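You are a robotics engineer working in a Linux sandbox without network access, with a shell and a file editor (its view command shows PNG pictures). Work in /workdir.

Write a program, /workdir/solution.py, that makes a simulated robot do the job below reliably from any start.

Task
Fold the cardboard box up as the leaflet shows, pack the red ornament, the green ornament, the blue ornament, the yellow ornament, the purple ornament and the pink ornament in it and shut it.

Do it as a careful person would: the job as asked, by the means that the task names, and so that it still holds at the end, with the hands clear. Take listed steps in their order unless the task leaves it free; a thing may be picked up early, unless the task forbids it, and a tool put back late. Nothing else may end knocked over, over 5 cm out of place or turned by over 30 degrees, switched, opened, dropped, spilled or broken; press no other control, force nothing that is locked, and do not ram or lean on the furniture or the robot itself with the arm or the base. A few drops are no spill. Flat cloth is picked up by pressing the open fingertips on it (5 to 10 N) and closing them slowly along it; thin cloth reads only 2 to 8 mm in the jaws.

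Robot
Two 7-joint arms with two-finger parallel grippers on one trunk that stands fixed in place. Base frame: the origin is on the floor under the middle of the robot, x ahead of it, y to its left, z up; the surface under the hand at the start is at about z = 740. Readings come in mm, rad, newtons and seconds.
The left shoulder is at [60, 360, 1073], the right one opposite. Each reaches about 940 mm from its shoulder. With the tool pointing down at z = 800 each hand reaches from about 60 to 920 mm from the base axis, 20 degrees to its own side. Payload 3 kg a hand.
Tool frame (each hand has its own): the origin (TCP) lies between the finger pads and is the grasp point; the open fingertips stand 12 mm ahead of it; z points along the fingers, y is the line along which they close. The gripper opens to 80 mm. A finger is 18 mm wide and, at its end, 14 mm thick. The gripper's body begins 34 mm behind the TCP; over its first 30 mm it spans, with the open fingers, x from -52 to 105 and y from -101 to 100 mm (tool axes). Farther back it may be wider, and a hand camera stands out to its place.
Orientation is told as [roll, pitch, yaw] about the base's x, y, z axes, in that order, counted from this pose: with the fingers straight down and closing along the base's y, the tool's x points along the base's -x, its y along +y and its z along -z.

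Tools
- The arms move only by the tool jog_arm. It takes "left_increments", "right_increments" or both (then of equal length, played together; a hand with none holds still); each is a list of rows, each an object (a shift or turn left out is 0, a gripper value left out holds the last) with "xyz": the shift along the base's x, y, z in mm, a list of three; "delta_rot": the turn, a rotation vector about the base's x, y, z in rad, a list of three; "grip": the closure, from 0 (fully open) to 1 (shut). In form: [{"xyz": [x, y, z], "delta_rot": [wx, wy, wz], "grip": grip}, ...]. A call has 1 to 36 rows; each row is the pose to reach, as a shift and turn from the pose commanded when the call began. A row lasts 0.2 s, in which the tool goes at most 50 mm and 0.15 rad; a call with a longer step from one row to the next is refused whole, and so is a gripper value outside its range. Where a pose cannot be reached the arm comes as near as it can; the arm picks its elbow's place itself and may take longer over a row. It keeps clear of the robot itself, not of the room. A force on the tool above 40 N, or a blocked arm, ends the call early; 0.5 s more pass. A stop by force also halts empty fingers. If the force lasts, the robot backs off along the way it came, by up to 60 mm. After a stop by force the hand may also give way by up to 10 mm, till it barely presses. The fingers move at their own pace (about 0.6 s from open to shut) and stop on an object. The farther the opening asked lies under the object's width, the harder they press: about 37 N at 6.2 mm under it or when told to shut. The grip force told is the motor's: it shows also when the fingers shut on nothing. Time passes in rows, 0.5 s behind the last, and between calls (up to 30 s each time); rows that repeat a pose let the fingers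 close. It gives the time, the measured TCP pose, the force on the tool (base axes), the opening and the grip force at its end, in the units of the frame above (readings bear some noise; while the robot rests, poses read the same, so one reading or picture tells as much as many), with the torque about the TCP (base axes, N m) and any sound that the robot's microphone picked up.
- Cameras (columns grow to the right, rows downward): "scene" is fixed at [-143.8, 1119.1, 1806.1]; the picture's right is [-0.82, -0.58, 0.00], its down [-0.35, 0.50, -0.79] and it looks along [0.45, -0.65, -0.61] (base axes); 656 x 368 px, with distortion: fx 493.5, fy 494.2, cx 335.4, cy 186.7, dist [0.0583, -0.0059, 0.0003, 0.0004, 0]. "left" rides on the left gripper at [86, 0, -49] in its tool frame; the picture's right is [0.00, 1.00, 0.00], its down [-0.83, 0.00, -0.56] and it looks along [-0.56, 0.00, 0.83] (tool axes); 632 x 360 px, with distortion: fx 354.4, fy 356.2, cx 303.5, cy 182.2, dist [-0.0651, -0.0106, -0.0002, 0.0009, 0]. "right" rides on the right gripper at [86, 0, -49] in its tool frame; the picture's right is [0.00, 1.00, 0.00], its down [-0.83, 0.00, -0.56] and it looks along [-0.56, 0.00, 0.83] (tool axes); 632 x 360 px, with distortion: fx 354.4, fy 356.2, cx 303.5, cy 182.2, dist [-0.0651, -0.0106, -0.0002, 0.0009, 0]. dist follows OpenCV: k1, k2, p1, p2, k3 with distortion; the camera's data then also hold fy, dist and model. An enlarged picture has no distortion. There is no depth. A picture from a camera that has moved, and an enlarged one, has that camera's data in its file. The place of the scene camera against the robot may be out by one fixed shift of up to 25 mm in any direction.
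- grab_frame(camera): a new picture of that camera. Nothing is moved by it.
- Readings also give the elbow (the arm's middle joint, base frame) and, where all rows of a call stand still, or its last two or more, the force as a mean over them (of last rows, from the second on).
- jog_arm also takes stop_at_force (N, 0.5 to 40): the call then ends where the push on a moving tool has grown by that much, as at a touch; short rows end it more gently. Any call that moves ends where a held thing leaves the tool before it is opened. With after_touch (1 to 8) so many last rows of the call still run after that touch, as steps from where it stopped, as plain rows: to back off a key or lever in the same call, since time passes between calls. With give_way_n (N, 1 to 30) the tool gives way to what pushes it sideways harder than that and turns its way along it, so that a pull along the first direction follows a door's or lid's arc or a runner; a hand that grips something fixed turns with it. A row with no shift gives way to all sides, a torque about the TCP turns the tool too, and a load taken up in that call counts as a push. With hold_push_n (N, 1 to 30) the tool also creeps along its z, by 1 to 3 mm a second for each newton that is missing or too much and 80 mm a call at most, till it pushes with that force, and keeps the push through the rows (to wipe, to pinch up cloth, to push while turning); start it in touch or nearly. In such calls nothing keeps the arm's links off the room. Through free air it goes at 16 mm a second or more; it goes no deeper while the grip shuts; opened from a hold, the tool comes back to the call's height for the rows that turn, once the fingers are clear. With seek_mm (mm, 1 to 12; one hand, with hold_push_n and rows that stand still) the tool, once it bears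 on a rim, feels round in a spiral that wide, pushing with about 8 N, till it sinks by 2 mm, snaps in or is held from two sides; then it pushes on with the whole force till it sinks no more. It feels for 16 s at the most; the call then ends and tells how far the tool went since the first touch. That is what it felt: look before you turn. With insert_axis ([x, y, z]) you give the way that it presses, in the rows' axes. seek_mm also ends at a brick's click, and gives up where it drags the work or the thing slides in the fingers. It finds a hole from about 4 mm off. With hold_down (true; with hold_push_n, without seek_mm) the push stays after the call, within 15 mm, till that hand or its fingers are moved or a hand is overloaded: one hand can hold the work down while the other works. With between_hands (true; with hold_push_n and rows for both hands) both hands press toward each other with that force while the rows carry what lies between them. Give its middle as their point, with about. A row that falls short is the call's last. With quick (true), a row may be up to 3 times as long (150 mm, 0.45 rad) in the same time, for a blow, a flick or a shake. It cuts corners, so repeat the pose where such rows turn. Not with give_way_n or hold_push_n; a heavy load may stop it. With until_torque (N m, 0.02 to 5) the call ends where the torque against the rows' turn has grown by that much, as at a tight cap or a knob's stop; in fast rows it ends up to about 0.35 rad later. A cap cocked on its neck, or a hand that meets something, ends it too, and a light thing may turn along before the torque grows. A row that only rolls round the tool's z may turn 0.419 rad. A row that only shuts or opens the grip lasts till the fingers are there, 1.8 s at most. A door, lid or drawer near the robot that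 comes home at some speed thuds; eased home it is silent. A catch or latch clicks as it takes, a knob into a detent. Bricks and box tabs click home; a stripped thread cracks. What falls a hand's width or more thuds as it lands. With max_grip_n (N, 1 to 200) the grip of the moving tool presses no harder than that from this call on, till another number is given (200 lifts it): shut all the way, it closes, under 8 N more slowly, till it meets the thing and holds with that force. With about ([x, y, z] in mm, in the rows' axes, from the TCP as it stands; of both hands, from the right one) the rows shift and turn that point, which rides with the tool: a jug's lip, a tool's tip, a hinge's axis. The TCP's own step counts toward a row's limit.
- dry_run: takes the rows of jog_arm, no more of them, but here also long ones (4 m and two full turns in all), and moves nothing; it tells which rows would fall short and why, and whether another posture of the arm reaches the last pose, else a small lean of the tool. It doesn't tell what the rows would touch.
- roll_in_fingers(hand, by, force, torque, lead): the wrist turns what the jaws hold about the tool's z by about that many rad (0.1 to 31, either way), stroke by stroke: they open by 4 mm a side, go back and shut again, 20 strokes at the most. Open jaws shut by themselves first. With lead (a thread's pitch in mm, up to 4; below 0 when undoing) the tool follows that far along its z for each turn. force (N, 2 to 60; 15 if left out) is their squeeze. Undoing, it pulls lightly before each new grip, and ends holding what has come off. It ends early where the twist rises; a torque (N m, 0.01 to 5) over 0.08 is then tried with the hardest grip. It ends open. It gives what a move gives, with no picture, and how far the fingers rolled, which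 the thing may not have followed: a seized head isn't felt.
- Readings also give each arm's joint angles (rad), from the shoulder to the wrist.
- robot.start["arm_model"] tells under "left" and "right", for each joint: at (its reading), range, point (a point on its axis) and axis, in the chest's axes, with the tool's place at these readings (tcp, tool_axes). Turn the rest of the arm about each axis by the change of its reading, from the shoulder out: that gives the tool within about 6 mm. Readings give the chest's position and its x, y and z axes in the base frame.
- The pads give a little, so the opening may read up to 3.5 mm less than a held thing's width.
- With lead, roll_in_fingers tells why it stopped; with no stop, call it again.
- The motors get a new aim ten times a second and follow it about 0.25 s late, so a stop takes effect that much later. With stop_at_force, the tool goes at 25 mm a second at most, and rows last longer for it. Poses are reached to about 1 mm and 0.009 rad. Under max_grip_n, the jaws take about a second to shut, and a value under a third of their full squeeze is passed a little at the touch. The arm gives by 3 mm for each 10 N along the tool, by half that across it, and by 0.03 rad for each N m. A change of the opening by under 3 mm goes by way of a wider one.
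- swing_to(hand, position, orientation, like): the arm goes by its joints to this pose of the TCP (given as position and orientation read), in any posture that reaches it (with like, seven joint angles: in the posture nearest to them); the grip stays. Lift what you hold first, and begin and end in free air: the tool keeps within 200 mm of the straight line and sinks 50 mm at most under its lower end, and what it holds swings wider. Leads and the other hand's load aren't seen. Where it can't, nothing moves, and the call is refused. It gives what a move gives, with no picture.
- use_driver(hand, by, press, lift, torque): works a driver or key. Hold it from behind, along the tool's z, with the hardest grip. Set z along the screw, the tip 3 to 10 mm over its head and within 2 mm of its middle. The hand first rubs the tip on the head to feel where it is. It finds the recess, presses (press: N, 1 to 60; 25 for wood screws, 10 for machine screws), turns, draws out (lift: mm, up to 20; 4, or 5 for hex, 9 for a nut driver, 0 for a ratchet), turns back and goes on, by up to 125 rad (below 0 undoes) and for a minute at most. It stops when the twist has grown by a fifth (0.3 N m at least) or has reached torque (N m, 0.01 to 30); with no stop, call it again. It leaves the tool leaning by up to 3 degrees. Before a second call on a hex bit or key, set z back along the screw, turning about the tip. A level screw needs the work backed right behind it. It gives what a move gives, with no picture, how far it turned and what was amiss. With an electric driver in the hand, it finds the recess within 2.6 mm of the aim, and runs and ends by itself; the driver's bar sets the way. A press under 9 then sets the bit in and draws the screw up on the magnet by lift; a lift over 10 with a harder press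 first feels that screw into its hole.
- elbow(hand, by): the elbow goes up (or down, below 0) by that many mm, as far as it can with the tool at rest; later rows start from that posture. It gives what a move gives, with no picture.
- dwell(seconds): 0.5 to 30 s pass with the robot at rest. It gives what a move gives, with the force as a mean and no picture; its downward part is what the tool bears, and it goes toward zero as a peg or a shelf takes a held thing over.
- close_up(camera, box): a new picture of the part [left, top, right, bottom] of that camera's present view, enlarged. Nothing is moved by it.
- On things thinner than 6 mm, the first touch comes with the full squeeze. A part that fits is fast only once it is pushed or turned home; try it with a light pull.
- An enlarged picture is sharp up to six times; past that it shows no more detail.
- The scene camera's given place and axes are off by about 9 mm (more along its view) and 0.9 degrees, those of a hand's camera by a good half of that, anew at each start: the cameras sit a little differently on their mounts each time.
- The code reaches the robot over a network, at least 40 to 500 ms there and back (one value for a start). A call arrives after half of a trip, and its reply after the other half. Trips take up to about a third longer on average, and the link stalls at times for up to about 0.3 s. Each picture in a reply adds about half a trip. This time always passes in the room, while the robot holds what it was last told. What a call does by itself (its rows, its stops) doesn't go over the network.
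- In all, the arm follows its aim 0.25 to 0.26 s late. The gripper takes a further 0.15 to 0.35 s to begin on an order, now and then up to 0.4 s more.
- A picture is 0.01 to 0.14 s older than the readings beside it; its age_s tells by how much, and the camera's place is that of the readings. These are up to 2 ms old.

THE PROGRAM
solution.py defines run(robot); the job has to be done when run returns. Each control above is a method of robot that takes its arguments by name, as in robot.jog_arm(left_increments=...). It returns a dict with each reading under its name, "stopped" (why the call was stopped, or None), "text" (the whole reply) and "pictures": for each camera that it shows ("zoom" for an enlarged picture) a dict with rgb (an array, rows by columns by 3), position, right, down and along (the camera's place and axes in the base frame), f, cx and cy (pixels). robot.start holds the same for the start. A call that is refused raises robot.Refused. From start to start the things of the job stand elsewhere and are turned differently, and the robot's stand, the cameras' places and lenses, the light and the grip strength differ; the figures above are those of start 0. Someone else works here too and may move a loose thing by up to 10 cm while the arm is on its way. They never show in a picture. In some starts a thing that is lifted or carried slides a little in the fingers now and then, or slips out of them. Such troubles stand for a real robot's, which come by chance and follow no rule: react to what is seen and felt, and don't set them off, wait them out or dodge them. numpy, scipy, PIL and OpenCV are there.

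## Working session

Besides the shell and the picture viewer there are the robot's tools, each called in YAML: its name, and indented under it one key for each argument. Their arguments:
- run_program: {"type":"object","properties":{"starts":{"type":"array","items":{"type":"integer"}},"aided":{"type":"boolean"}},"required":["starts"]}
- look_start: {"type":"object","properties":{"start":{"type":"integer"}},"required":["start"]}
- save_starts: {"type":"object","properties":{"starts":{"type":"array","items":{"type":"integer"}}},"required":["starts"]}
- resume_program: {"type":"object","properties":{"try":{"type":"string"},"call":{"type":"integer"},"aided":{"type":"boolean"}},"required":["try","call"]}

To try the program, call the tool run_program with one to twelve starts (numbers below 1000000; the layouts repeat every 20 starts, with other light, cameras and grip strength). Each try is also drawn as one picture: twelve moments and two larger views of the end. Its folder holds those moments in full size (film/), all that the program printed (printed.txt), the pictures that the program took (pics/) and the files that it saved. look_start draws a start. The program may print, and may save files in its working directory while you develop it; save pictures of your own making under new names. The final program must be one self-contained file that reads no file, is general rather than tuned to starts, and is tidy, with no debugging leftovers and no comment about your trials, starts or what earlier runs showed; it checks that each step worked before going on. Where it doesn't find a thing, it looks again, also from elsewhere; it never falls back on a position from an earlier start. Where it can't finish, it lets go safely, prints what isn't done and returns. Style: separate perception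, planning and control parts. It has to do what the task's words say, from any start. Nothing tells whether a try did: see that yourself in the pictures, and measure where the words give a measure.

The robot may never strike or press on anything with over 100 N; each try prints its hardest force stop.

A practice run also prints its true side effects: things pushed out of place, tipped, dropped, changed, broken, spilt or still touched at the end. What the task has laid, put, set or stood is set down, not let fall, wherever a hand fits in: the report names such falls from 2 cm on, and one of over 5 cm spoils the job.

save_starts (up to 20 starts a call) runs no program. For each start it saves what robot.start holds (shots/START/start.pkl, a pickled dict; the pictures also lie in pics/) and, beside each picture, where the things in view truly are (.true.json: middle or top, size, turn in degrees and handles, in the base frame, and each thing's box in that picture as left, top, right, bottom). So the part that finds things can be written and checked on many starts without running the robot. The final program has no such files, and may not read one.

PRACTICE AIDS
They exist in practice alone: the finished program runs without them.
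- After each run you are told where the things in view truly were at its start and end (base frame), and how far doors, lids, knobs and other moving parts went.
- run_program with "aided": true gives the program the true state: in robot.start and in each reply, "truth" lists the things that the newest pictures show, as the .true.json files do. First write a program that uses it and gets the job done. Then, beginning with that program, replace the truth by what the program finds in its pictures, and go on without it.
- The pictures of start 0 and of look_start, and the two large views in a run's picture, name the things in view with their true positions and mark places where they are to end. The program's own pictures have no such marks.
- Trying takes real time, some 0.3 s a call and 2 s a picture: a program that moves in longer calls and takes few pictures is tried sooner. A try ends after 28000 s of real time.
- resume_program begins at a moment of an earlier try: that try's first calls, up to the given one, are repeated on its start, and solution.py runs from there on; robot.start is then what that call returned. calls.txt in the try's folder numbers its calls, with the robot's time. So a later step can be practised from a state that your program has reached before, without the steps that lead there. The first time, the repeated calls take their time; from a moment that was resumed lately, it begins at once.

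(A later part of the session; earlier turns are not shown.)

```bash
cd /workdir && cat src/30_planning.py src/40_arms.py dev/h.py dev/off.py
```

```text
# ======================================================================================
# Planning: hand paths in the box frame.  They are laid out for the left hand; mirrored()
# gives the right hand's.
# ======================================================================================

OPEN, SHUT = 80.0, 0.0
TIP, HALF_FINGER, FINGER = 12.0, 9.0, 14.0      # fingertip ahead of the TCP, half width, thickness
MIRROR = np.diag([1.0, -1.0, 1.0])


def mirrored(hand, path):
    if hand == 'left':
        return list(path)
    return [Pose(MIRROR @ p.position, MIRROR @ p.axes @ MIRROR, p.opening) for p in path]


def upright(yaw=-90.0, lean=0.0, pitch=0.0):
    """Tool axes with the fingers down; the wrist leans to the left and pitches to the front."""
    return turn(V, -pitch) @ turn(U, -lean) @ turn(W, yaw) @ TOOL_DOWN


def touching(at, axes, opening, point=(0, 0, 0)):
    """The pose that brings a point of the tool to a place."""
    return Pose(vec(*at) - axes @ vec(*point), axes, opening)


def shifted(pose, u=0.0, v=0.0, w=0.0, opening=None):
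    return Pose(pose.position + vec(u, v, w), pose.axes, pose.opening if opening is None else opening)


# ---- Looking

def watch_pose(u=20.0, v=125.0, w=235.0):
    """Above and beside the box, with the hand camera looking across it."""
    return Pose(vec(u, v, w), upright(), OPEN)


def survey_pose(eye, aim):
    """Puts the hand camera at the eye, looking ahead and down at the aim's u."""
    pitch = math.degrees(math.atan2(aim - eye[0], eye[2])) - CAMERA_SLANT
    return touching(eye, upright(0, 0, pitch), OPEN, CAMERA_PLACE)


# ---- Where to work

def folding_place(near, far):
    """The x for the flat blank: all of it on the table, and well within both arms' reach."""
    return min(max(500, near + 170), far - 277)


def lane_middle(y, right, left):
    """The y that leaves the fingers room on both sides of the blank."""
    margin = min(160, (left - right) / 2)
    return min(max(y, right + margin), left - margin)


def closing_place(near, far):
    """The x for the box once its front wall is up."""
    return min(max(490, near + 90), far - 277)


def slide_frames(start, goal):
    """Squares the box up in its lane, then moves it along."""
    squared = Frame(start.origin[0], goal.origin[1], goal.angle)
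    frames = []
    for a, b in ((start, squared), (squared, goal)):
        count = math.ceil(max(np.linalg.norm(b.origin - a.origin) / 8, abs(b.angle - a.angle) / 2.5))
        frames += [a.towards(b, (k + 1) / count) for k in range(count)]
    return frames


# ---- Holding

def drag_pose():
    """Open fingertips on the base."""
    return touching((10, 0, 2 * PLY), upright(), OPEN, (0, 0, TIP))


def press_pose():
    """Open fingertips on the base and the flat lid, out of the other hand's way."""
    return Pose(vec(88, 58, 16), upright(lean=8), OPEN)


def pinch_pose(w=27.0, opening=SHUT, tipped=0.0):
    """Jaws across the double front wall; the box may be tipped up about its front edge."""
    tip, edge = turn(V, -tipped), vec(-70, 0, 0)
    return Pose(edge + tip @ (vec(-66, 58, w) - edge), tip @ upright(), opening)


# ---- The sides

def side_pose(v, w, lean=0.0):
    return touching((0, v, w), upright(lean=lean), 48, (-HALF_FINGER, 0, TIP))


def side_landing():
    return side_pose(129.5, 0, -8)


def side_lift_path():
    """The finger's face squeezes against the edge of the side, which rises with it."""
    def lifted(angle):
        radius = np.interp(angle, [12, 16, 25, 30], [31.5, 32.5, 32.5, 34.5])
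        height = (radius + (SIDE_HEIGHT - radius) * max(0, 1 - angle / 40)) * sin(angle)
        return side_pose(HALF_WIDTH + radius * cos(angle), height, -8 * max(0, 1 - angle / 60))

    return ([side_pose(v, 0, -8) for v in (127, 124, 121, 118, 118, 118)]
            + [lifted(a) for a in (4, 8, 12, 12, 16, 20, 25, 25, *range(30, 71, 5))]
            + [side_pose(102, 46), side_pose(115, 46), side_pose(128, 50)])


def side_push(angle):
    """The fingertip on the outer face of the side."""
    if angle < 90:
        return side_pose(HALF_WIDTH + SIDE_HEIGHT * cos(angle) + PLY * sin(angle),
                         max(1, PLY + SIDE_HEIGHT * sin(angle) - 11))
    return side_pose(HALF_WIDTH + 28 * cos(angle) + PLY * sin(angle), PLY + 28 * sin(angle) - PLY * cos(angle))


def side_crease_paths(rest):
    """Folds the side, which rests at that angle, far over, so that it springs back upright."""
    start = min(rest, 70)
    come = [shifted(side_push(start), v=8, w=w) for w in (45, 25, 10, 0)]
    over = [side_push(a) for a in (*np.arange(start, 150, 8), 150, 150, 157, 157, 164, 164, 170)]
    return come + over, [side_push(a) for a in np.linspace(150, 65, 7)] + [side_pose(106, 70)]


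def side_nudge_paths():
    """Sets a side upright again that its front ear has dragged outward."""
    def at(v, w):
        return touching((-45, v, w), upright(), SHUT, (-HALF_FINGER, 0, TIP))

    return [at(108, 60), at(108, 22), at(98, 22), at(90, 22), at(86.5, 22)], [at(100, 22), at(100, 70)]


# ---- The ears

def ear_push(end, angle, w=13.0):
    """Shut fingers on the outer face of the front (end -1) or back (end 1) ear."""
    if angle < 0:
        at, face = vec(end * 96, 89.4 - 47 * sin(angle), w), 1
    else:
        if angle <= 90:
            radius, face = np.interp(angle, [0, 30, 55, 90], [32, 36, 42, 38.6]), 1
        else:
            radius, face = np.interp(angle, [90, 110, 160], [20.6, 19.5, 28]), -1
        at = (vec(end * EAR_HINGE, 88, w) + radius * vec(end * cos(angle), -sin(angle), 0)
              + PLY * vec(end * sin(angle), cos(angle), 0))
    away = vec(end * max(sin(angle), 0), max(cos(angle), 0), 0)
    axes = Rotation.from_rotvec(np.cross(W, away) * math.radians(10)).as_matrix() @ upright()
    return touching(at, axes, SHUT, (-HALF_FINGER * face, -end * FINGER, TIP))


def ear_paths(end):
    """Folds the ear far in, so that it springs back square; then the way off it."""
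    come = [ear_push(end, -45, w) for w in (70, 30, 18, 13)]
    over = [ear_push(end, a) for a in (-30, -15, *np.linspace(0, 160, 15))]
    return come + over, [ear_push(end, a) for a in np.linspace(145, 75, 4)] + [ear_push(end, 75, 70)]


# ---- The front wall and the inner wall that is rolled over it

def strip_pose(u, w, pitch, opening=44.0, outside=False):
    """The tip of the rear finger, by its outer face or its pad, at the front strip."""
    point = (0, opening / 2 + FINGER * outside, TIP)
    return touching((u, 12, w), upright(pitch=pitch), opening, point)


def strip_edge(angle, radius, pitch=-3.0):
    return strip_pose(-HALF_LENGTH - radius * cos(angle), radius * sin(angle), pitch, outside=True)


def strip_face(wall, bend, radius, pitch=30.0, outside=False):
    """On the outer face of the inner wall, which is bent so far from the front wall."""
    top = min(max(bend - 11, bend / 2), 85)
    point = (vec(-HALF_LENGTH, 0, PLY) + WALL_HEIGHT * heading(180 - wall) + WALL_TOP * heading(180 - wall - top)
             + radius * heading(180 - wall - bend) + PLY * heading(270 - wall - bend))
    return strip_pose(point[0], point[2], pitch, outside=outside)


def strip_leave_path():
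    return [strip_pose(-135, 72, 0, outside=True), strip_pose(-170, 72, 0, outside=True)]


def wall_raise_path():
    """Goes under the lifted strip and pushes it upright."""
    return ([strip_pose(-165, w, 2, outside=True) for w in (72, 35, 20, 12)]
            + [strip_edge(a, 78, a / 2) for a in range(8, 61, 6)]
            + [strip_face(wall, 10, 32, outside=True) for wall in (65, 75, 84)])


def roll_paths():
    """Bends the inner wall over the ears; then shuts the jaws on it, which brings its tabs over the slots."""
    bend = ([strip_face(*at, outside=True) for at in ((90, 18, 32), (91, 30, 32), (91, 30, 32), (91, 45, 34),
                                                      (91, 58, 38), (91, 58, 38))]
            + [strip_face(*at) for at in ((91, 64, 29), (91, 68, 30), (91, 68, 30), (88, 76, 30), (88, 84, 30), (88, 92, 30),
                                          (88, 92, 30), (88, 98, 30), (88, 104, 30), (88, 104, 30), (88, 113, 30, 27),
                                          (88, 122, 30, 23))])
    down = [strip_pose(-41, 24, 12, 38), strip_pose(-45, 19, 0, 30), strip_pose(-45, 19, 0, 30)]
    return bend, down


def latch_pose(u=-66.0, w=12.0, pitch=0.0, opening=SHUT):
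    return strip_pose(u, w, pitch, opening)


# ---- The back wall, the wings and the flap

def lid_point(wall, lid, along, inward=0.0):
    """A point of the lid's middle line for these angles of the back wall and the lid."""
    return (vec(HALF_LENGTH, 0, PLY) + WALL_HEIGHT * heading(wall)
            + along * heading(wall + lid) + inward * heading(wall + lid + 90))


def wing_lift(wall, lid, lean=25.0, tipped=0.0):
    """Slanted fingers under the edge of the flat wing."""
    edge = vec(-70, 0, 0)
    at = edge + turn(V, -tipped) @ (lid_point(wall, lid, 90, -PLY) + 113 * V - edge)
    return touching(at, upright(lean=lean), SHUT, (-HALF_FINGER, -FINGER, -TIP))


def back_wall_paths():
    """The holder tips the box, the lifter reaches under the lid; pairs of their paths, then the lifter's own two."""
    under = wing_lift(0, 0, tipped=16)
    tipping = [pinch_pose(), pinch_pose(tipped=16)], [shifted(under, v=35, w=30), shifted(under, v=35, w=-14)]
    reach = [shifted(under, v=v, w=-14) for v in (24, 12, 0)] + [shifted(under, w=-7), under, under]
    tips, walls = np.linspace(14, 0, 6), np.linspace(5, 35, 6)
    lowering = ([pinch_pose(tipped=16)] * len(reach) + [pinch_pose(tipped=t) for t in tips],
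                reach + [wing_lift(a, min(0.6 * a, 9), tipped=t) for t, a in zip(tips, walls)])
    up = [wing_lift(a, 9, np.interp(a, [35, 60], [25, 35])) for a in range(42, 91, 7)] + [wing_lift(91, 14, 35)]
    off = shifted(wing_lift(42, 0), v=40)
    down = [wing_lift(*at, 35) for at in ((80, 8), (70, 5), (60, 2), (50, 0), (42, 0))] + [off, shifted(off, w=70)]
    return tipping, lowering, up, down


def wing_grip(wall, lid, wing, opening, radius=22.0, inward=0.0, facing=None):
    """Jaws on the wing, coming slantwise from its front end."""
    angle = wall + lid if facing is None else facing
    along = heading(angle)
    out = V * cos(wing) + heading(angle + 90) * sin(wing)
    z, x = -along * cos(35) - out * sin(35), out * cos(35) - along * sin(35)
    at = lid_point(wall, lid, 98, inward) + LID_HALF_WIDTH * V + radius * out
    return Pose(at, np.stack([x, np.cross(z, x), z], 1), opening)


def wing_paths(top=100.0):
    """Grips the wing; folds it; lets it spring back in the jaws and leaves it."""
    rest = 0.52 * top
    grip = [wing_grip(45, 4, 0, OPEN, 75, 15, 65), wing_grip(45, 4, 0, OPEN, 22, 15, 65), wing_grip(65, 5, 0, OPEN, 22, 30),
            wing_grip(65, 5, 0, OPEN, 22, 30), wing_grip(65, 5, 0, 48, 22, 20), wing_grip(65, 5, 0, 20, 22, 6),
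            wing_grip(65, 5, 0, SHUT)]
    fold = [wing_grip(65, 5, a, SHUT) for a in np.linspace(7, top, 14)]
    leave = ([wing_grip(wall, 5, a, SHUT) for wall, a in zip(np.linspace(62, 46, 6), np.linspace(top - 8, rest, 6))]
             + [wing_grip(46, 5, rest, 20)] * 3 + [wing_grip(46, 5, rest, 20, 70)])
    return grip, fold, leave


def flap_grip(wall, flap, opening, radius=19.0, inward=0.0, v=45.0):
    """Jaws on the flap, coming from its free edge."""
    angle = wall + 5 + flap
    at = lid_point(wall, 5, LID_LENGTH) + radius * heading(angle) + inward * heading(angle + 90) + v * V
    return Pose(at, upright(pitch=angle - 90), opening)


def flap_paths(top=105.0):
    """Grips the flap; folds it; lets it spring back in the jaws and leaves it."""
    rest = 0.52 * top
    grip = [flap_grip(45, 15, OPEN, 75, 15, 75), flap_grip(45, 15, OPEN, 19, 15), flap_grip(55, 7, OPEN, 19, 25),
            flap_grip(62, 0, OPEN, 19, 30), flap_grip(62, 0, OPEN, 19, 30), flap_grip(62, 0, 48, 19, 20),
            flap_grip(62, 0, 20, 19, 6), flap_grip(62, 0, SHUT)]
    fold = [flap_grip(np.interp(a, [0, 40, top], [62, 60, 40]), a, SHUT) for a in np.linspace(7, top, 15)]
    leave = ([flap_grip(44, a, SHUT) for a in np.linspace(top - 8, rest, 6)]
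             + [flap_grip(44, rest, 20)] * 3 + [flap_grip(44, rest, 20, 70)])
    return grip, fold, leave


# ---- Shutting the lid

def flap_point(wall, lid, direction, radius):
    """A point on the outer face of the flap, which points that way."""
    return lid_point(wall, lid, LID_LENGTH) + radius * heading(direction) + PLY * heading(direction - 90)


def lid_push(wall, lid, lean=0.0, pitch=0.0, v=35.0, radius=9.0):
    """The inner finger on the flap's root, where its push bears down on the box."""
    at = flap_point(wall, lid, min(wall + lid + 60, 180 + pitch), radius) + v * V
    return touching(at, upright(-180, lean, pitch), OPEN, (-HALF_FINGER, OPEN / 2, TIP))


def lid_straddle(lid, v):
    """As lid_push, with the outer finger beside the left wing at v."""
    lean, pitch, radius = (np.interp(lid, [38, 74], span) for span in ((25, 21), (0, 12), (9, 2)))
    return lid_push(90, lid, lean, pitch, v - OPEN * cos(lean), radius)


def wing_push(lid, v):
    """Shut fingers beside the wing."""
    axes = upright(lean=20, pitch=np.interp(lid, [38, 74], [-20, 12]))
    return touching(lid_point(90, lid, 97, 17) + v * V, axes, SHUT, (-HALF_FINGER, 0, TIP))


def front_stop():
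    return touching((-HALF_LENGTH - PLY, 0, 25), upright(0, 0, 20), OPEN, (-HALF_FINGER, 0, TIP))


def back_stop():
    return touching((HALF_LENGTH + PLY, 0, 35), upright(-180, 0, -12), OPEN, (-HALF_FINGER, 0, TIP))


def flap_push(lid, flap):
    return touching(flap_point(90, lid, 90 + lid + flap, 16), upright(0, 0, 12), OPEN, (-HALF_FINGER, 0, TIP))


def lid_press(lid):
    return touching(lid_point(90, lid, 116, -PLY), upright(0, 0, 12), OPEN, (HALF_FINGER, 0, TIP))


# ======================================================================================
# Control: the arms
# ======================================================================================

ROW_LENGTH, ROW_TURN, ROWS_A_CALL = 45.0, 0.14, 36


def rotation_between(start, end):
    return Rotation.from_matrix(end.axes @ start.axes.T).as_rotvec()


def blend(start, end, share):
    axes = Rotation.from_rotvec(share * rotation_between(start, end)).as_matrix() @ start.axes
    return Pose(start.position + share * (end.position - start.position), axes, end.opening)


class Arms:
    """Plays paths of hand poses, given in the base frame, and keeps the latest readings."""

    def __init__(self, robot):
        self.robot, self.reading = robot, robot.start
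        self.aim = {hand: self.pose(hand) for hand in HANDS}
        self.heard, self.lost = '', False

    def pose(self, hand):
        axes = Rotation.from_euler('xyz', self.reading[hand + '_orientation']).as_matrix() @ TOOL_DOWN
        return Pose(vec(*self.reading[hand + '_position']), axes, self.reading[hand + '_opening'])

    def force(self, hand):
        return vec(*self.reading[hand + '_wrist_force'])

    def picture(self, camera):
        return self.robot.grab_frame(camera=camera)['pictures'][camera]

    def move(self, paths, step=ROW_LENGTH, rest=0, **options):
        """Moves the hands together through equally long paths.  True if a touch ended the move."""
        rows = self._rows(paths, step)
        rows += rows[-1:] * rest
        while rows:
            call = rows[:ROWS_A_CALL]
            increments = {hand + '_increments': [self._increment(hand, row[hand]) for row in call] for hand in paths}
            self._note(self.robot.jog_arm(**increments, **options), paths)
            stopped, text = self.reading['stopped'], self.reading['text']
            if not stopped and 'out of reach' not in text:
                self.aim.update(call[-1])
                rows = rows[len(call):]
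                continue
            if 'as much as was asked' in text:
                for hand in paths:
                    self._stopped_on_way(hand, call[-1][hand])
                return True
            for hand in paths:
                self.aim[hand] = self.pose(hand)._replace(opening=call[0][hand].opening)
            if 'held thing' not in text:
                raise Mishap('the arm was stopped: %s' % (stopped or 'a place is out of reach'))
            self.lost = True
            rows = self._rows({hand: [row[hand] for row in rows[self._last_row() - 1:]] for hand in paths}, step)
        return False

    def swing(self, hand, pose, posture):
        """Goes to the pose by the joints, into the posture nearest to the given one."""
        orientation = Rotation.from_matrix(pose.axes @ TOOL_DOWN.T).as_euler('xyz')
        self._note(self.robot.swing_to(hand=hand, position=pose.position.tolist(),
                                       orientation=orientation.tolist(), like=list(posture)), [hand])
        if self.reading['stopped']:
            self.aim[hand] = self.pose(hand)
            raise Mishap('the arm was stopped: %s' % self.reading['stopped'])
        self.aim[hand] = pose._replace(opening=self.aim[hand].opening)

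    def _rows(self, paths, step):
        rows, last = [], {hand: self.aim[hand] for hand in paths}
        for poses in zip(*paths.values()):
            goal = dict(zip(paths, poses))
            count = math.ceil(max(max(np.linalg.norm(goal[hand].position - last[hand].position) / step,
                                      np.linalg.norm(rotation_between(last[hand], goal[hand])) / ROW_TURN, 1)
                                  for hand in paths))
            rows += [{hand: blend(last[hand], goal[hand], (k + 1) / count) for hand in paths} for k in range(count)]
            last = goal
        return rows

    def _increment(self, hand, pose):
        return {'xyz': (pose.position - self.aim[hand].position).tolist(),
                'delta_rot': rotation_between(self.aim[hand], pose).tolist(),
                'grip': float(np.clip(1 - pose.opening / OPEN, 0, 1))}

    def _stopped_on_way(self, hand, goal):
        aim = self.aim[hand]
        way = goal.position - aim.position
        self.aim[hand] = blend(aim, goal, (self.pose(hand).position - aim.position) @ way / max(way @ way, 1e-9))

    def _last_row(self):
        return int(self.reading['text'].split('stopped in row ')[1].split()[0])

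    def _note(self, reading, moved):
        for hand in set(HANDS) - set(moved):
            self.aim[hand] = self.pose(hand)._replace(opening=self.aim[hand].opening)
        self.reading = reading
        self.heard += ' '.join(line for line in reading['text'].split('\n') if line.startswith('heard'))


# ---------------- dev harness ----------------
import pickle, time
np.set_printoptions(precision=1, suppress=True, linewidth=200)
class Spy:
    """wraps the robot, logs every call"""
    def __init__(s, robot):
        s.r = robot; s.Refused = robot.Refused; s.start = robot.start; s.log = []; s.truth = {}; s.n = 0; s.tag = ''
        s.keep('start', {}, robot.start)
    def keep(s, name, kw, r):
        for t in r.get('truth') or []: s.truth[t['name']] = dict(t, n=s.n)
        d = {k: v for k, v in r.items() if k not in ('pictures', 'arm_model')}
        d['pictures'] = {c: dict(p, rgb=cv2.imencode('.png', p['rgb'])[1]) for c, p in (r.get('pictures') or {}).items()}
        s.log.append((s.n, s.tag, name, kw, d))
        if name != 'start':
            txt = [l for l in r['text'].split('\n') if l and not l.startswith(('left_', 'right_', 'chest', 'clock', 'left joints', 'right joints', 'stops so far'))]
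            txt = ' | '.join(txt)
            if txt and name not in ('grab_frame', 'close_up') and 'as much as was asked' not in txt: print('  #', s.n, txt[:260])
    def __getattr__(s, name):
        def call(**kw):
            s.n += 1
            try: r = getattr(s.r, name)(**kw)
            except s.Refused as e:
                print('  # REFUSED', s.n, name, e); s.n -= 1; raise
            s.keep(name, kw, r); return r
        return call
    def save(s): pickle.dump(s.log, open('log.pkl', 'wb'))
    def box(s):
        t = s.truth['cardboard box']; return Frame(t['centre'][0], t['centre'][1], t['yaw'] + 90)
    def angles(s):
        return ' '.join(''.join(w[0] for w in k.split()[2:]) + (':' if t['n'] >= s.n - 1 else '?') + '%.0f' % t['now'] for k, t in sorted(s.truth.items()) if 'now' in t and abs(t['now']) > 0.6)
def run(robot):
    spy = Spy(robot)
    try: main(spy)
    except Trouble as e: print('TROUBLE', e)
    finally: spy.save()
import glob, pickle, time, sys
for _f in sorted(glob.glob('/workdir/src/[0-9]*.py')): exec(compile(open(_f).read(),_f,'exec'))
from PIL import Image
np.set_printoptions(precision=2,suppress=True,linewidth=200)
def load(run):
    L=pickle.load(open(glob.glob(f'/workdir/runs/{run}*/log.pkl')[0],'rb'))
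    for n,tag,name,kw,d in L:
        for p in d['pictures'].values(): p['rgb']=cv2.imdecode(p['rgb'],1)
    return L
def pics(L): return [(n,tag,c,p,d) for n,tag,name,kw,d in L for c,p in d['pictures'].items()]
def sheet(ims,name='m.png',cols=3,scale=1):
    if scale!=1: ims=[cv2.resize(i,None,fx=scale,fy=scale,interpolation=cv2.INTER_AREA) for i in ims]
    ims=[np.dstack([i]*3) if i.ndim==2 else i for i in ims]
    h=max(i.shape[0] for i in ims); w=max(i.shape[1] for i in ims); n=-(-len(ims)//cols)
    o=np.zeros((h*n,w*min(cols,len(ims)),3),np.uint8)
    for k,i in enumerate(ims): o[k//cols*h:k//cols*h+i.shape[0],k%cols*w:k%cols*w+i.shape[1]]=i
    Image.fromarray(o).save('/workdir/'+name)

def rpose(d,h):
    return Pose(vec(*d[h+'_position']),Rotation.from_euler('xyz',d[h+'_orientation']).as_matrix()@TOOL_DOWN,d[h+'_opening'])
def views_of(L,cams):
    out=[]; last=L[0][4]
    for n,tag,name,kw,d in L:
        if 'left_position' in d: last=d
        for c,p in d['pictures'].items():
            if n and c in HANDS:
                v=View(p,cams[c],np.concatenate([hand_solids(rpose(last,h),h!=c) for h in HANDS])); v.n,v.tag,v.hand,v.truth,v.reading=n,tag,c,{t['name']:t for t in d.get('truth') or []},last; out.append(v)
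    return out
def truth_box(L):
    t=[t for l in L for t in l[4].get('truth') or [] if t['name']=='cardboard box'][-1]; return Frame(*t['centre'][:2],t['yaw']+90)
def overlay(v,box,z=2,reach=3):
    im=cv2.resize(np.clip(v.rgb*1.2,0,255).astype(np.uint8),None,fx=z,fy=z,interpolation=cv2.INTER_CUBIC); e=outer_edges(v,box); o=match_edges(v,e,reach)
    for p,k in zip(e.pixels,o):
        if v.contains(p): cv2.circle(im,tuple(((p+.5)*z*16-8).astype(int)),20,(0,255,0) if abs(k)<1.5 else (255,0,0),-1,cv2.LINE_AA,4)
    return im
```

```bash
cd /workdir && cat dev/lib.py dev/st.py
```

```text
import json, math, pickle
import numpy as np, cv2
from PIL import Image
from scipy.spatial.transform import Rotation as Rot, Slerp
np.set_printoptions(precision=1, suppress=True, linewidth=200)
R0 = np.diag([-1., 1., -1.])
HANDS = ('left', 'right')
def V(*a): return np.array(a, float)
def unit(v): v = np.asarray(v, float); return v / np.linalg.norm(v)
def rot(axis, deg):
    ax = {'x': V(1,0,0), 'y': V(0,1,0), 'z': V(0,0,1)}[axis] if isinstance(axis, str) else unit(axis)
    return Rot.from_rotvec(ax * math.radians(deg)).as_matrix()
CAM_P = V(86, 0, -49)
CAM_R = np.array([[0,1,0],[-0.8268,0,-0.5625],[-0.5625,0,0.8268]]).T
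def look_pose(eye, target, down):
    a = unit(np.array(target) - eye); r = unit(np.cross(down, a)); d = np.cross(a, r)
    R = np.stack([r, d, a], 1) @ CAM_R.T
    return np.array(eye) - R @ CAM_P, R
def slack(h,p,R):
    d=p-R[:,2]*207-V(60,360 if h=='left' else -360,1073); a=d@R[:,2]
    return 719-math.hypot(np.linalg.norm(d-a*R[:,2])-88,a)
LOG=[]
class Bot:
    def __init__(s, robot):
        s.r = robot; s.last = robot.start; s.cmd = {}; s.grip = {}; s.truth = {}; s.n = 0
        s.note(robot.start)
        for h in HANDS:
            s.sync(h); s.grip[h] = float(np.clip(1 - s.last[h + '_opening'] / 80, 0, 1))
    def note(s, r):
        if 'left_position' in r: s.last = r; LOG.append({k:v for k,v in r.items() if k.startswith(('left_','right_'))})
        for t in r.get('truth') or []: s.truth[t['name']] = t
        if r.get('truth'): s.fresh={t['name'] for t in r['truth']}
        return r
    def pose(s, h):
        return V(*s.last[h + '_position']), Rot.from_euler('xyz', s.last[h + '_orientation']).as_matrix() @ R0
    def force(s, h): return V(*s.last[h + '_wrist_force'])
    def sync(s, h): s.cmd[h] = s.pose(h)
    def play(s, paths, step=45., turn=0.14, hold=0, **kw):
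        """paths: hand -> list of (p, R, grip); equal lengths."""
        rows = {h: [] for h in paths}; prev = {h: (*s.cmd[h], s.grip[h]) for h in paths}
        for i in range(len(next(iter(paths.values())))):
            nxt = {}
            for h in paths:
                w = list(paths[h][i]) + [None] * 2
                nxt[h] = tuple(prev[h][k] if w[k] is None else w[k] for k in range(3))
            n = 1
            for h in paths:
                n = max(n, math.ceil(np.linalg.norm(nxt[h][0] - prev[h][0]) / step), math.ceil(Rot.from_matrix(nxt[h][1] @ prev[h][1].T).magnitude() / turn))
            for h in paths:
                rv = Rot.from_matrix(nxt[h][1] @ prev[h][1].T).as_rotvec()
                for k in range(1, n + 1):
                    rows[h].append((prev[h][0] + (nxt[h][0] - prev[h][0]) * k / n, Rot.from_rotvec(rv * k / n).as_matrix() @ prev[h][1], nxt[h][2]))
            prev = nxt
        for h in paths: rows[h] += [rows[h][-1]] * hold
        N = len(next(iter(rows.values())))
        sl = {h[0]: round(min(slack(h, p, Q) for p, Q, g in rows[h])) for h in rows}
        if min(sl.values()) < 25: print('slack', sl)
        for a in range(0, N, 36):
            args = {}
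            for h in paths:
                p0, Q0 = s.cmd[h]
                args[h + '_increments'] = [{'xyz': (p - p0).tolist(), 'delta_rot': Rot.from_matrix(Q @ Q0.T).as_rotvec().tolist(), 'grip': float(g)} for p, Q, g in rows[h][a:a + 36]]
            r = s.note(s.r.jog_arm(**args, **kw)); s.n += 1
            for h in paths:
                p, Q, g = rows[h][a:a + 36][-1]; s.cmd[h] = (p, Q); s.grip[h] = g
            txt = [l for l in r['text'].split('\n') if not l.startswith(('left_', 'right_', 'chest', 'clock', 'left joints', 'right joints', 'stops so far'))]
            if txt: print('  #', s.n, ' | '.join(txt).replace('the force on the tool changed by as much as was asked; the commanded pose now lies on the row\'s line, as far along as the tool got','touch')[:200])
            if 'out of reach' in r['text']: raise Abort('reach')
            if r['stopped']:
                for h in paths: s.sync(h)
                if 'held thing' in r['text']:
                    k=a+int(r['text'].split('stopped in row ')[1].split()[0])-1
                    return s.play({h:rows[h][k:] for h in paths},step,turn,0,**kw)
                if 'limit' in r['text'] or 'blocked' in r['text']: raise Abort(ang(s))
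                return r
        return r
    def go(s, h, p=None, R=None, g=None, **kw): return s.play({h: [(p, R, g)]}, **kw)
    def pic(s, cam, box=None):
        s.n += 1
        r = s.note(s.r.grab_frame(camera=cam) if box is None else s.r.close_up(camera=cam, box=[int(b) for b in box]))
        return r['pictures']['zoom' if box is not None else cam]
def proj(c, P):
    d = np.asarray(P) - c['position']; z = d @ c['along']; x = d @ c['right'] / z; y = d @ c['down'] / z
    if 'dist' in c:
        k1, k2, p1, p2, k3 = c['dist']; r2 = x*x + y*y; g = 1 + k1*r2 + k2*r2*r2
        x, y = x*g + 2*p1*x*y + p2*(r2 + 2*x*x), y*g + p1*(r2 + 2*y*y) + 2*p2*x*y
    return np.stack([x*c['f'] + c['cx'], y*c.get('fy', c['f']) + c['cy']], -1)
def sheet(ims, name, cols=3):
    h = max(i.shape[0] for i in ims); w = max(i.shape[1] for i in ims); n = -(-len(ims) // cols)
    o = np.zeros((h * n, w * min(cols, len(ims)), 3), np.uint8)
    for k, i in enumerate(ims): o[k // cols * h:k // cols * h + i.shape[0], k % cols * w:k % cols * w + i.shape[1]] = i
    Image.fromarray(o).save(name)
class Box:
    def __init__(s, b):
        t = b.truth['cardboard box']; s.o = V(t['centre'][0], t['centre'][1], 740); s.R = rot('z', t['yaw'] + 90)
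    def P(s, u, v, w): return s.o + s.R @ V(u, v, w)
    def loc(s, p): return (p - s.o) @ s.R
def ang(b):
    return ' '.join(''.join(w[0] for w in k.split()[2:]) + (':' if k in b.fresh else '?') + '%.0f' % t['now'] for k, t in sorted(b.truth.items()) if 'now' in t and abs(t['now']) > 0.6)
def rep(b, B, h, tag=''):
    t = b.truth['cardboard box']
    print(tag, h[0], B.loc(b.cmd[h][0]), 'e', (b.pose(h)[0] - b.cmd[h][0]) @ B.R, 'F', b.force(h) @ B.R, 'o', b.last[h + '_opening'], '|', ang(b), '|', B.loc(V(*t['centre'])).round().astype(int), int(t['yaw']), t.get('tilt') or '')
def rep2(b,B,tag=''):
    t = b.truth['cardboard box']
    s=' '.join(f"{h[0]}{B.loc(b.pose(h)[0])} F{b.force(h) @ B.R}" for h in HANDS)
    print(tag, s, '|', ang(b), '|', B.loc(V(*t['centre'])).round().astype(int), int(t['yaw']), t.get('tilt') or '')
sin=lambda d: math.sin(math.radians(d)); cos=lambda d: math.cos(math.radians(d))
def yawR(B,deg): return B.R@rot('z',deg)@R0
OUT={'left':-90,'right':90}; SG={'left':1,'right':-1}; OTHER={'left':'right','right':'left'}
def peek(b,B,ims,half=95):
    c=b.r.start['pictures'].get('scene') if not hasattr(b,'sc') else b.sc
    if c is None: c=b.pic('scene')
    b.sc=c
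    x,y=proj(c,B.P(20,0,50)); k=half*c['f']/np.linalg.norm(B.o-c['position'])*2.6
    ims.append(b.pic('scene',[max(x-k,0),max(y-k*.6,0),min(x+k,655),min(y+k*.6,367)])['rgb'])
def hold(b,B,h,u,v,R,g,N=28,z=15):
    R=B.R@rot('x',-SG[h]*8)@B.R.T@R; z+=1.3
    b.play({h:[(B.P(u,v,z+45),R,g),(B.P(u,v,z+20),),(B.P(u,v,z+10),),(B.P(u,v,z+6),)]})
    b.go(h,B.P(u,v,z-4),stop_at_force=4,step=3)
    b.go(h,hold=4,hold_push_n=N,hold_down=True,insert_axis=[0,0,-1])
def unhold(b,h,up=50):
    b.go(h,b.cmd[h][0]+V(0,0,up+12)); b.sync(h)
def reB(b,B):
    t=b.truth['cardboard box']; B.o=V(t['centre'][0],t['centre'][1],740); B.R=rot('z',t['yaw']+90)
def tp(B,R,pt,u,v,w,g=None): return (B.P(u,v,w)-R@V(*pt),R,g)
def resume(b,**kw):
    """after a resume: round the measured tool poses' grips"""
    for h in HANDS:
        if b.grip[h]>.97: b.grip[h]=1.
        if b.grip[h]<.03: b.grip[h]=0.
class Abort(Exception): pass
def A(b,name): return b.truth['cardboard box '+name]['now']
def need(ok,msg):
    if not ok: raise Abort(msg)
def run(robot):
    try: main(robot)
    except Abort as e: print('ABORT',e)
    pickle.dump(LOG,open('log.pkl','wb'))
def sides(b,B,top=150):
    def both(pts,**kw):
        return b.play({h:[tp(B,B.R@rot('x',SG[h]*t)@rot('z',OUT[h])@R0,(-9,0,12),0,SG[h]*v,w,.4) for v,w,t in pts] for h in HANDS},**kw)
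    both([(130,120,8),(130,30,8),(130,12,8)]); both([(130,-.3,8)],step=4,hold=1)
    both([(118,0,8)],step=3,hold=1)
    arc=lambda a,r: (86.5+r*cos(a),(r+(38.5-r)*max(0,1-a/40))*sin(a),8*max(0,1-a/60))
    both([arc(a,31.5) for a in (4,8,12)],hold=1)
    both([arc(a,32.5) for a in (16,20,25)],hold=1)
    both([arc(a,34.5) for a in range(30,71,5)],hold=1)
    both([(102,46,0),(128,46,0),(128,8,0)],step=14,hold=1)
    def at(a):
        if a<90: return (86.5+38.5*cos(a)+1.4*sin(a),max(1,1.4+38.5*sin(a)-11),0)
        return (86.5+28*cos(a)+1.4*sin(a),1.4+28*sin(a)-1.4*cos(a),0)
    both([at(a) for a in np.linspace(30,top,16)],hold=20); rep2(b,B,'over')
    both([at(a) for a in np.linspace(125,65,5)]+[(106,70,0)]); rep2(b,B,'back')
def ear(b,B,h,e,top=160,dbg=False):
    s=SG[h]
    def at(a,w=13,t=10):
        d=V(e*cos(a),-s*sin(a),0); n=V(e*sin(a),s*cos(a),0)
        r,k=(np.interp(a,[0,30,55,90],[32,36,42,38.6]),1) if a<=90 else (np.interp(a,[90,110,160],[20.6,19.5,28]),-1)
        p=V(e*66,s*88,w)+r*d+n*1.4 if a>=0 else V(e*96,s*(89.4-47*sin(a)),w)
        m=V(e*max(sin(a),0),s*max(cos(a),0),0); R=B.R@Rot.from_rotvec(np.cross(V(0,0,1),m)*math.radians(t)).as_matrix()@rot('z',OUT[h])@R0
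        return tp(B,R,(-9*k,-e*s*14,12),*p,1)
    a0=-45 if e<0 else -45; b.play({h:[at(a0,70),at(a0,30),at(a0,18),at(a0)]})
    if dbg:
        for a in (0,30,60,80,100,120): b.play({h:[at(a)]},step=6,hold=1); rep2(b,B,a)
    b.play({h:[at(a) for a in ([-30,-15]+list(np.linspace(0,top,15)))]},hold=22); rep2(b,B,'ear')
    b.play({h:[at(a) for a in np.linspace(top-15,min(top/2-5,80),4)]+[at(min(top/2-5,80),60)]}); rep2(b,B,'rel')

def pinch_side(b,B,h,u=45,tilt=25):
    s=SG[h]; R=B.R@rot('y',tilt)@R0
    b.play({h:[(B.P(u,s*92,120),R,.5),(B.P(u,s*92,60),)]})
    b.play({h:[(B.P(u,s*88,27),),(B.P(u,s*86.5,26.5),)]},step=15,hold=1); b.go(h,g=1,hold=2)
def unpinch(b,B,h,u=45):
    s=SG[h]; b.go(h,g=.5,hold=2); b.play({h:[(B.P(u+20,s*90,90),),(B.P(u+20,s*200,180),)]})
def Wp(B,u,w,t,o,out=0,v=12):
    return tp(B,B.R@rot('y',-t)@rot('z',-90)@R0,(0,o/2+out,12),u,v,w,1-o/80)
def wgo(b,B,pts,tag,**kw):
    r=b.play({'left':pts},**kw); p,R=b.pose('left'); t=b.truth['cardboard box']; o=b.last['left_opening']
    if tag: print(tag,B.loc(p+R@V(0,o/2,12))[[0,2]],o,(b.force('left')@B.R)[[0,2]],ang(b),B.loc(V(*t['centre'])).round()[0])
    return b.force('left')@B.R
def K(fw,psi,r):
    wt=min(max(psi-11,psi/2),85); d=lambda a:V(-cos(a),sin(a))
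    return V(-69,1.4)+39*d(fw)+6*d(fw+wt)+r*d(fw+psi)+1.4*d(fw+psi-90)
def front_up(b,B):
    W=lambda u,w,t: Wp(B,u,w,t,44,14); go=lambda *a,**k: wgo(b,B,*a,**k)
    go([W(-157,110,-3),W(-157,30,-3),W(-157,18,-3),W(-157,8,-3)],''); go([W(-157,-1,-3)],'',step=4,hold=1)
    go([W(-147.5,-.8,-3)],'',step=3,hold=1)
    r=78.5
    for a0,a1 in ((0,8),(8,18),(18,30),(30,43),(43,56)):
        F=go([W(-69-r*cos(a),r*sin(a),-3) for a in np.linspace(a0,a1,4)[1:]],a1,hold=2)
        Fr=-F[0]*cos(a1)+F[2]*sin(a1); r+=np.clip((Fr-4.8)*.45,-2,2)
    go([W(-135,72,0),W(-170,72,0),W(-165,35,2),W(-165,20,2),W(-165,12,2)],'')
    go([W(-69-78*cos(a),78*sin(a),a*.5) for a in range(8,61,6)]+[W(*K(*k),30) for k in ((65,10,32),(75,10,32),(84,10,32))],'up',hold=1)
def roll(b,B):
    W=lambda *a: Wp(B,*a); go=lambda *a,**k: wgo(b,B,*a,**k)
    go([W(*K(*k),30,44,14) for k in ((90,18,32),(91,30,32))],'30',hold=1)
    go([W(*K(*k),30,44,14) for k in ((91,45,34),(91,58,38))],'58',hold=1)
    go([W(*K(91,64,29),30,44),W(*K(91,68,30),30,44)],'68',hold=1)
    go([W(*K(88,a,30),30,44) for a in (76,84,92)],'92',hold=1)
    go([W(*K(88,a,30),30,44) for a in (98,104)],'104',hold=1)
    go([W(*K(88,a,30),t,44) for a,t in ((113,27),(122,23))],'122',hold=1)
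    need(A(b,'wall top')>45,'wt')
    unhold(b,'right'); b.go('right',B.P(90,-200,150))
    go([W(-41,24,12,38),W(-45,19,0,30)],'138',hold=1)
    go([W(-50,13,-8,27)],'148',hold=1,step=4)
    go([W(-62,12,-8,0)],'shut',hold=3,step=4)
    go([W(-66,12,-3,0),W(-66,12,0,0)],'up',hold=2)
    go([W(-66,12,0,0)],'light',hold=3,max_grip_n=6)
    go([W(-66,7,0,0)],'press',hold=3,step=2)
    go([W(-46,11,0,40)],'open',hold=1,max_grip_n=200)
def erect(b,B,h,u=-45):
    s=SG[h]; R=yawR(B,OUT[h]); at=lambda v,w: tp(B,R,(-9,0,12),u,s*v,w,1)
    b.play({h:[at(104,60),at(104,22),at(96,22),at(90,22),at(86.5,22)]},hold=6); rep2(b,B,'erect')
    b.play({h:[at(100,22),at(100,70)]}); rep2(b,B,'free')
```

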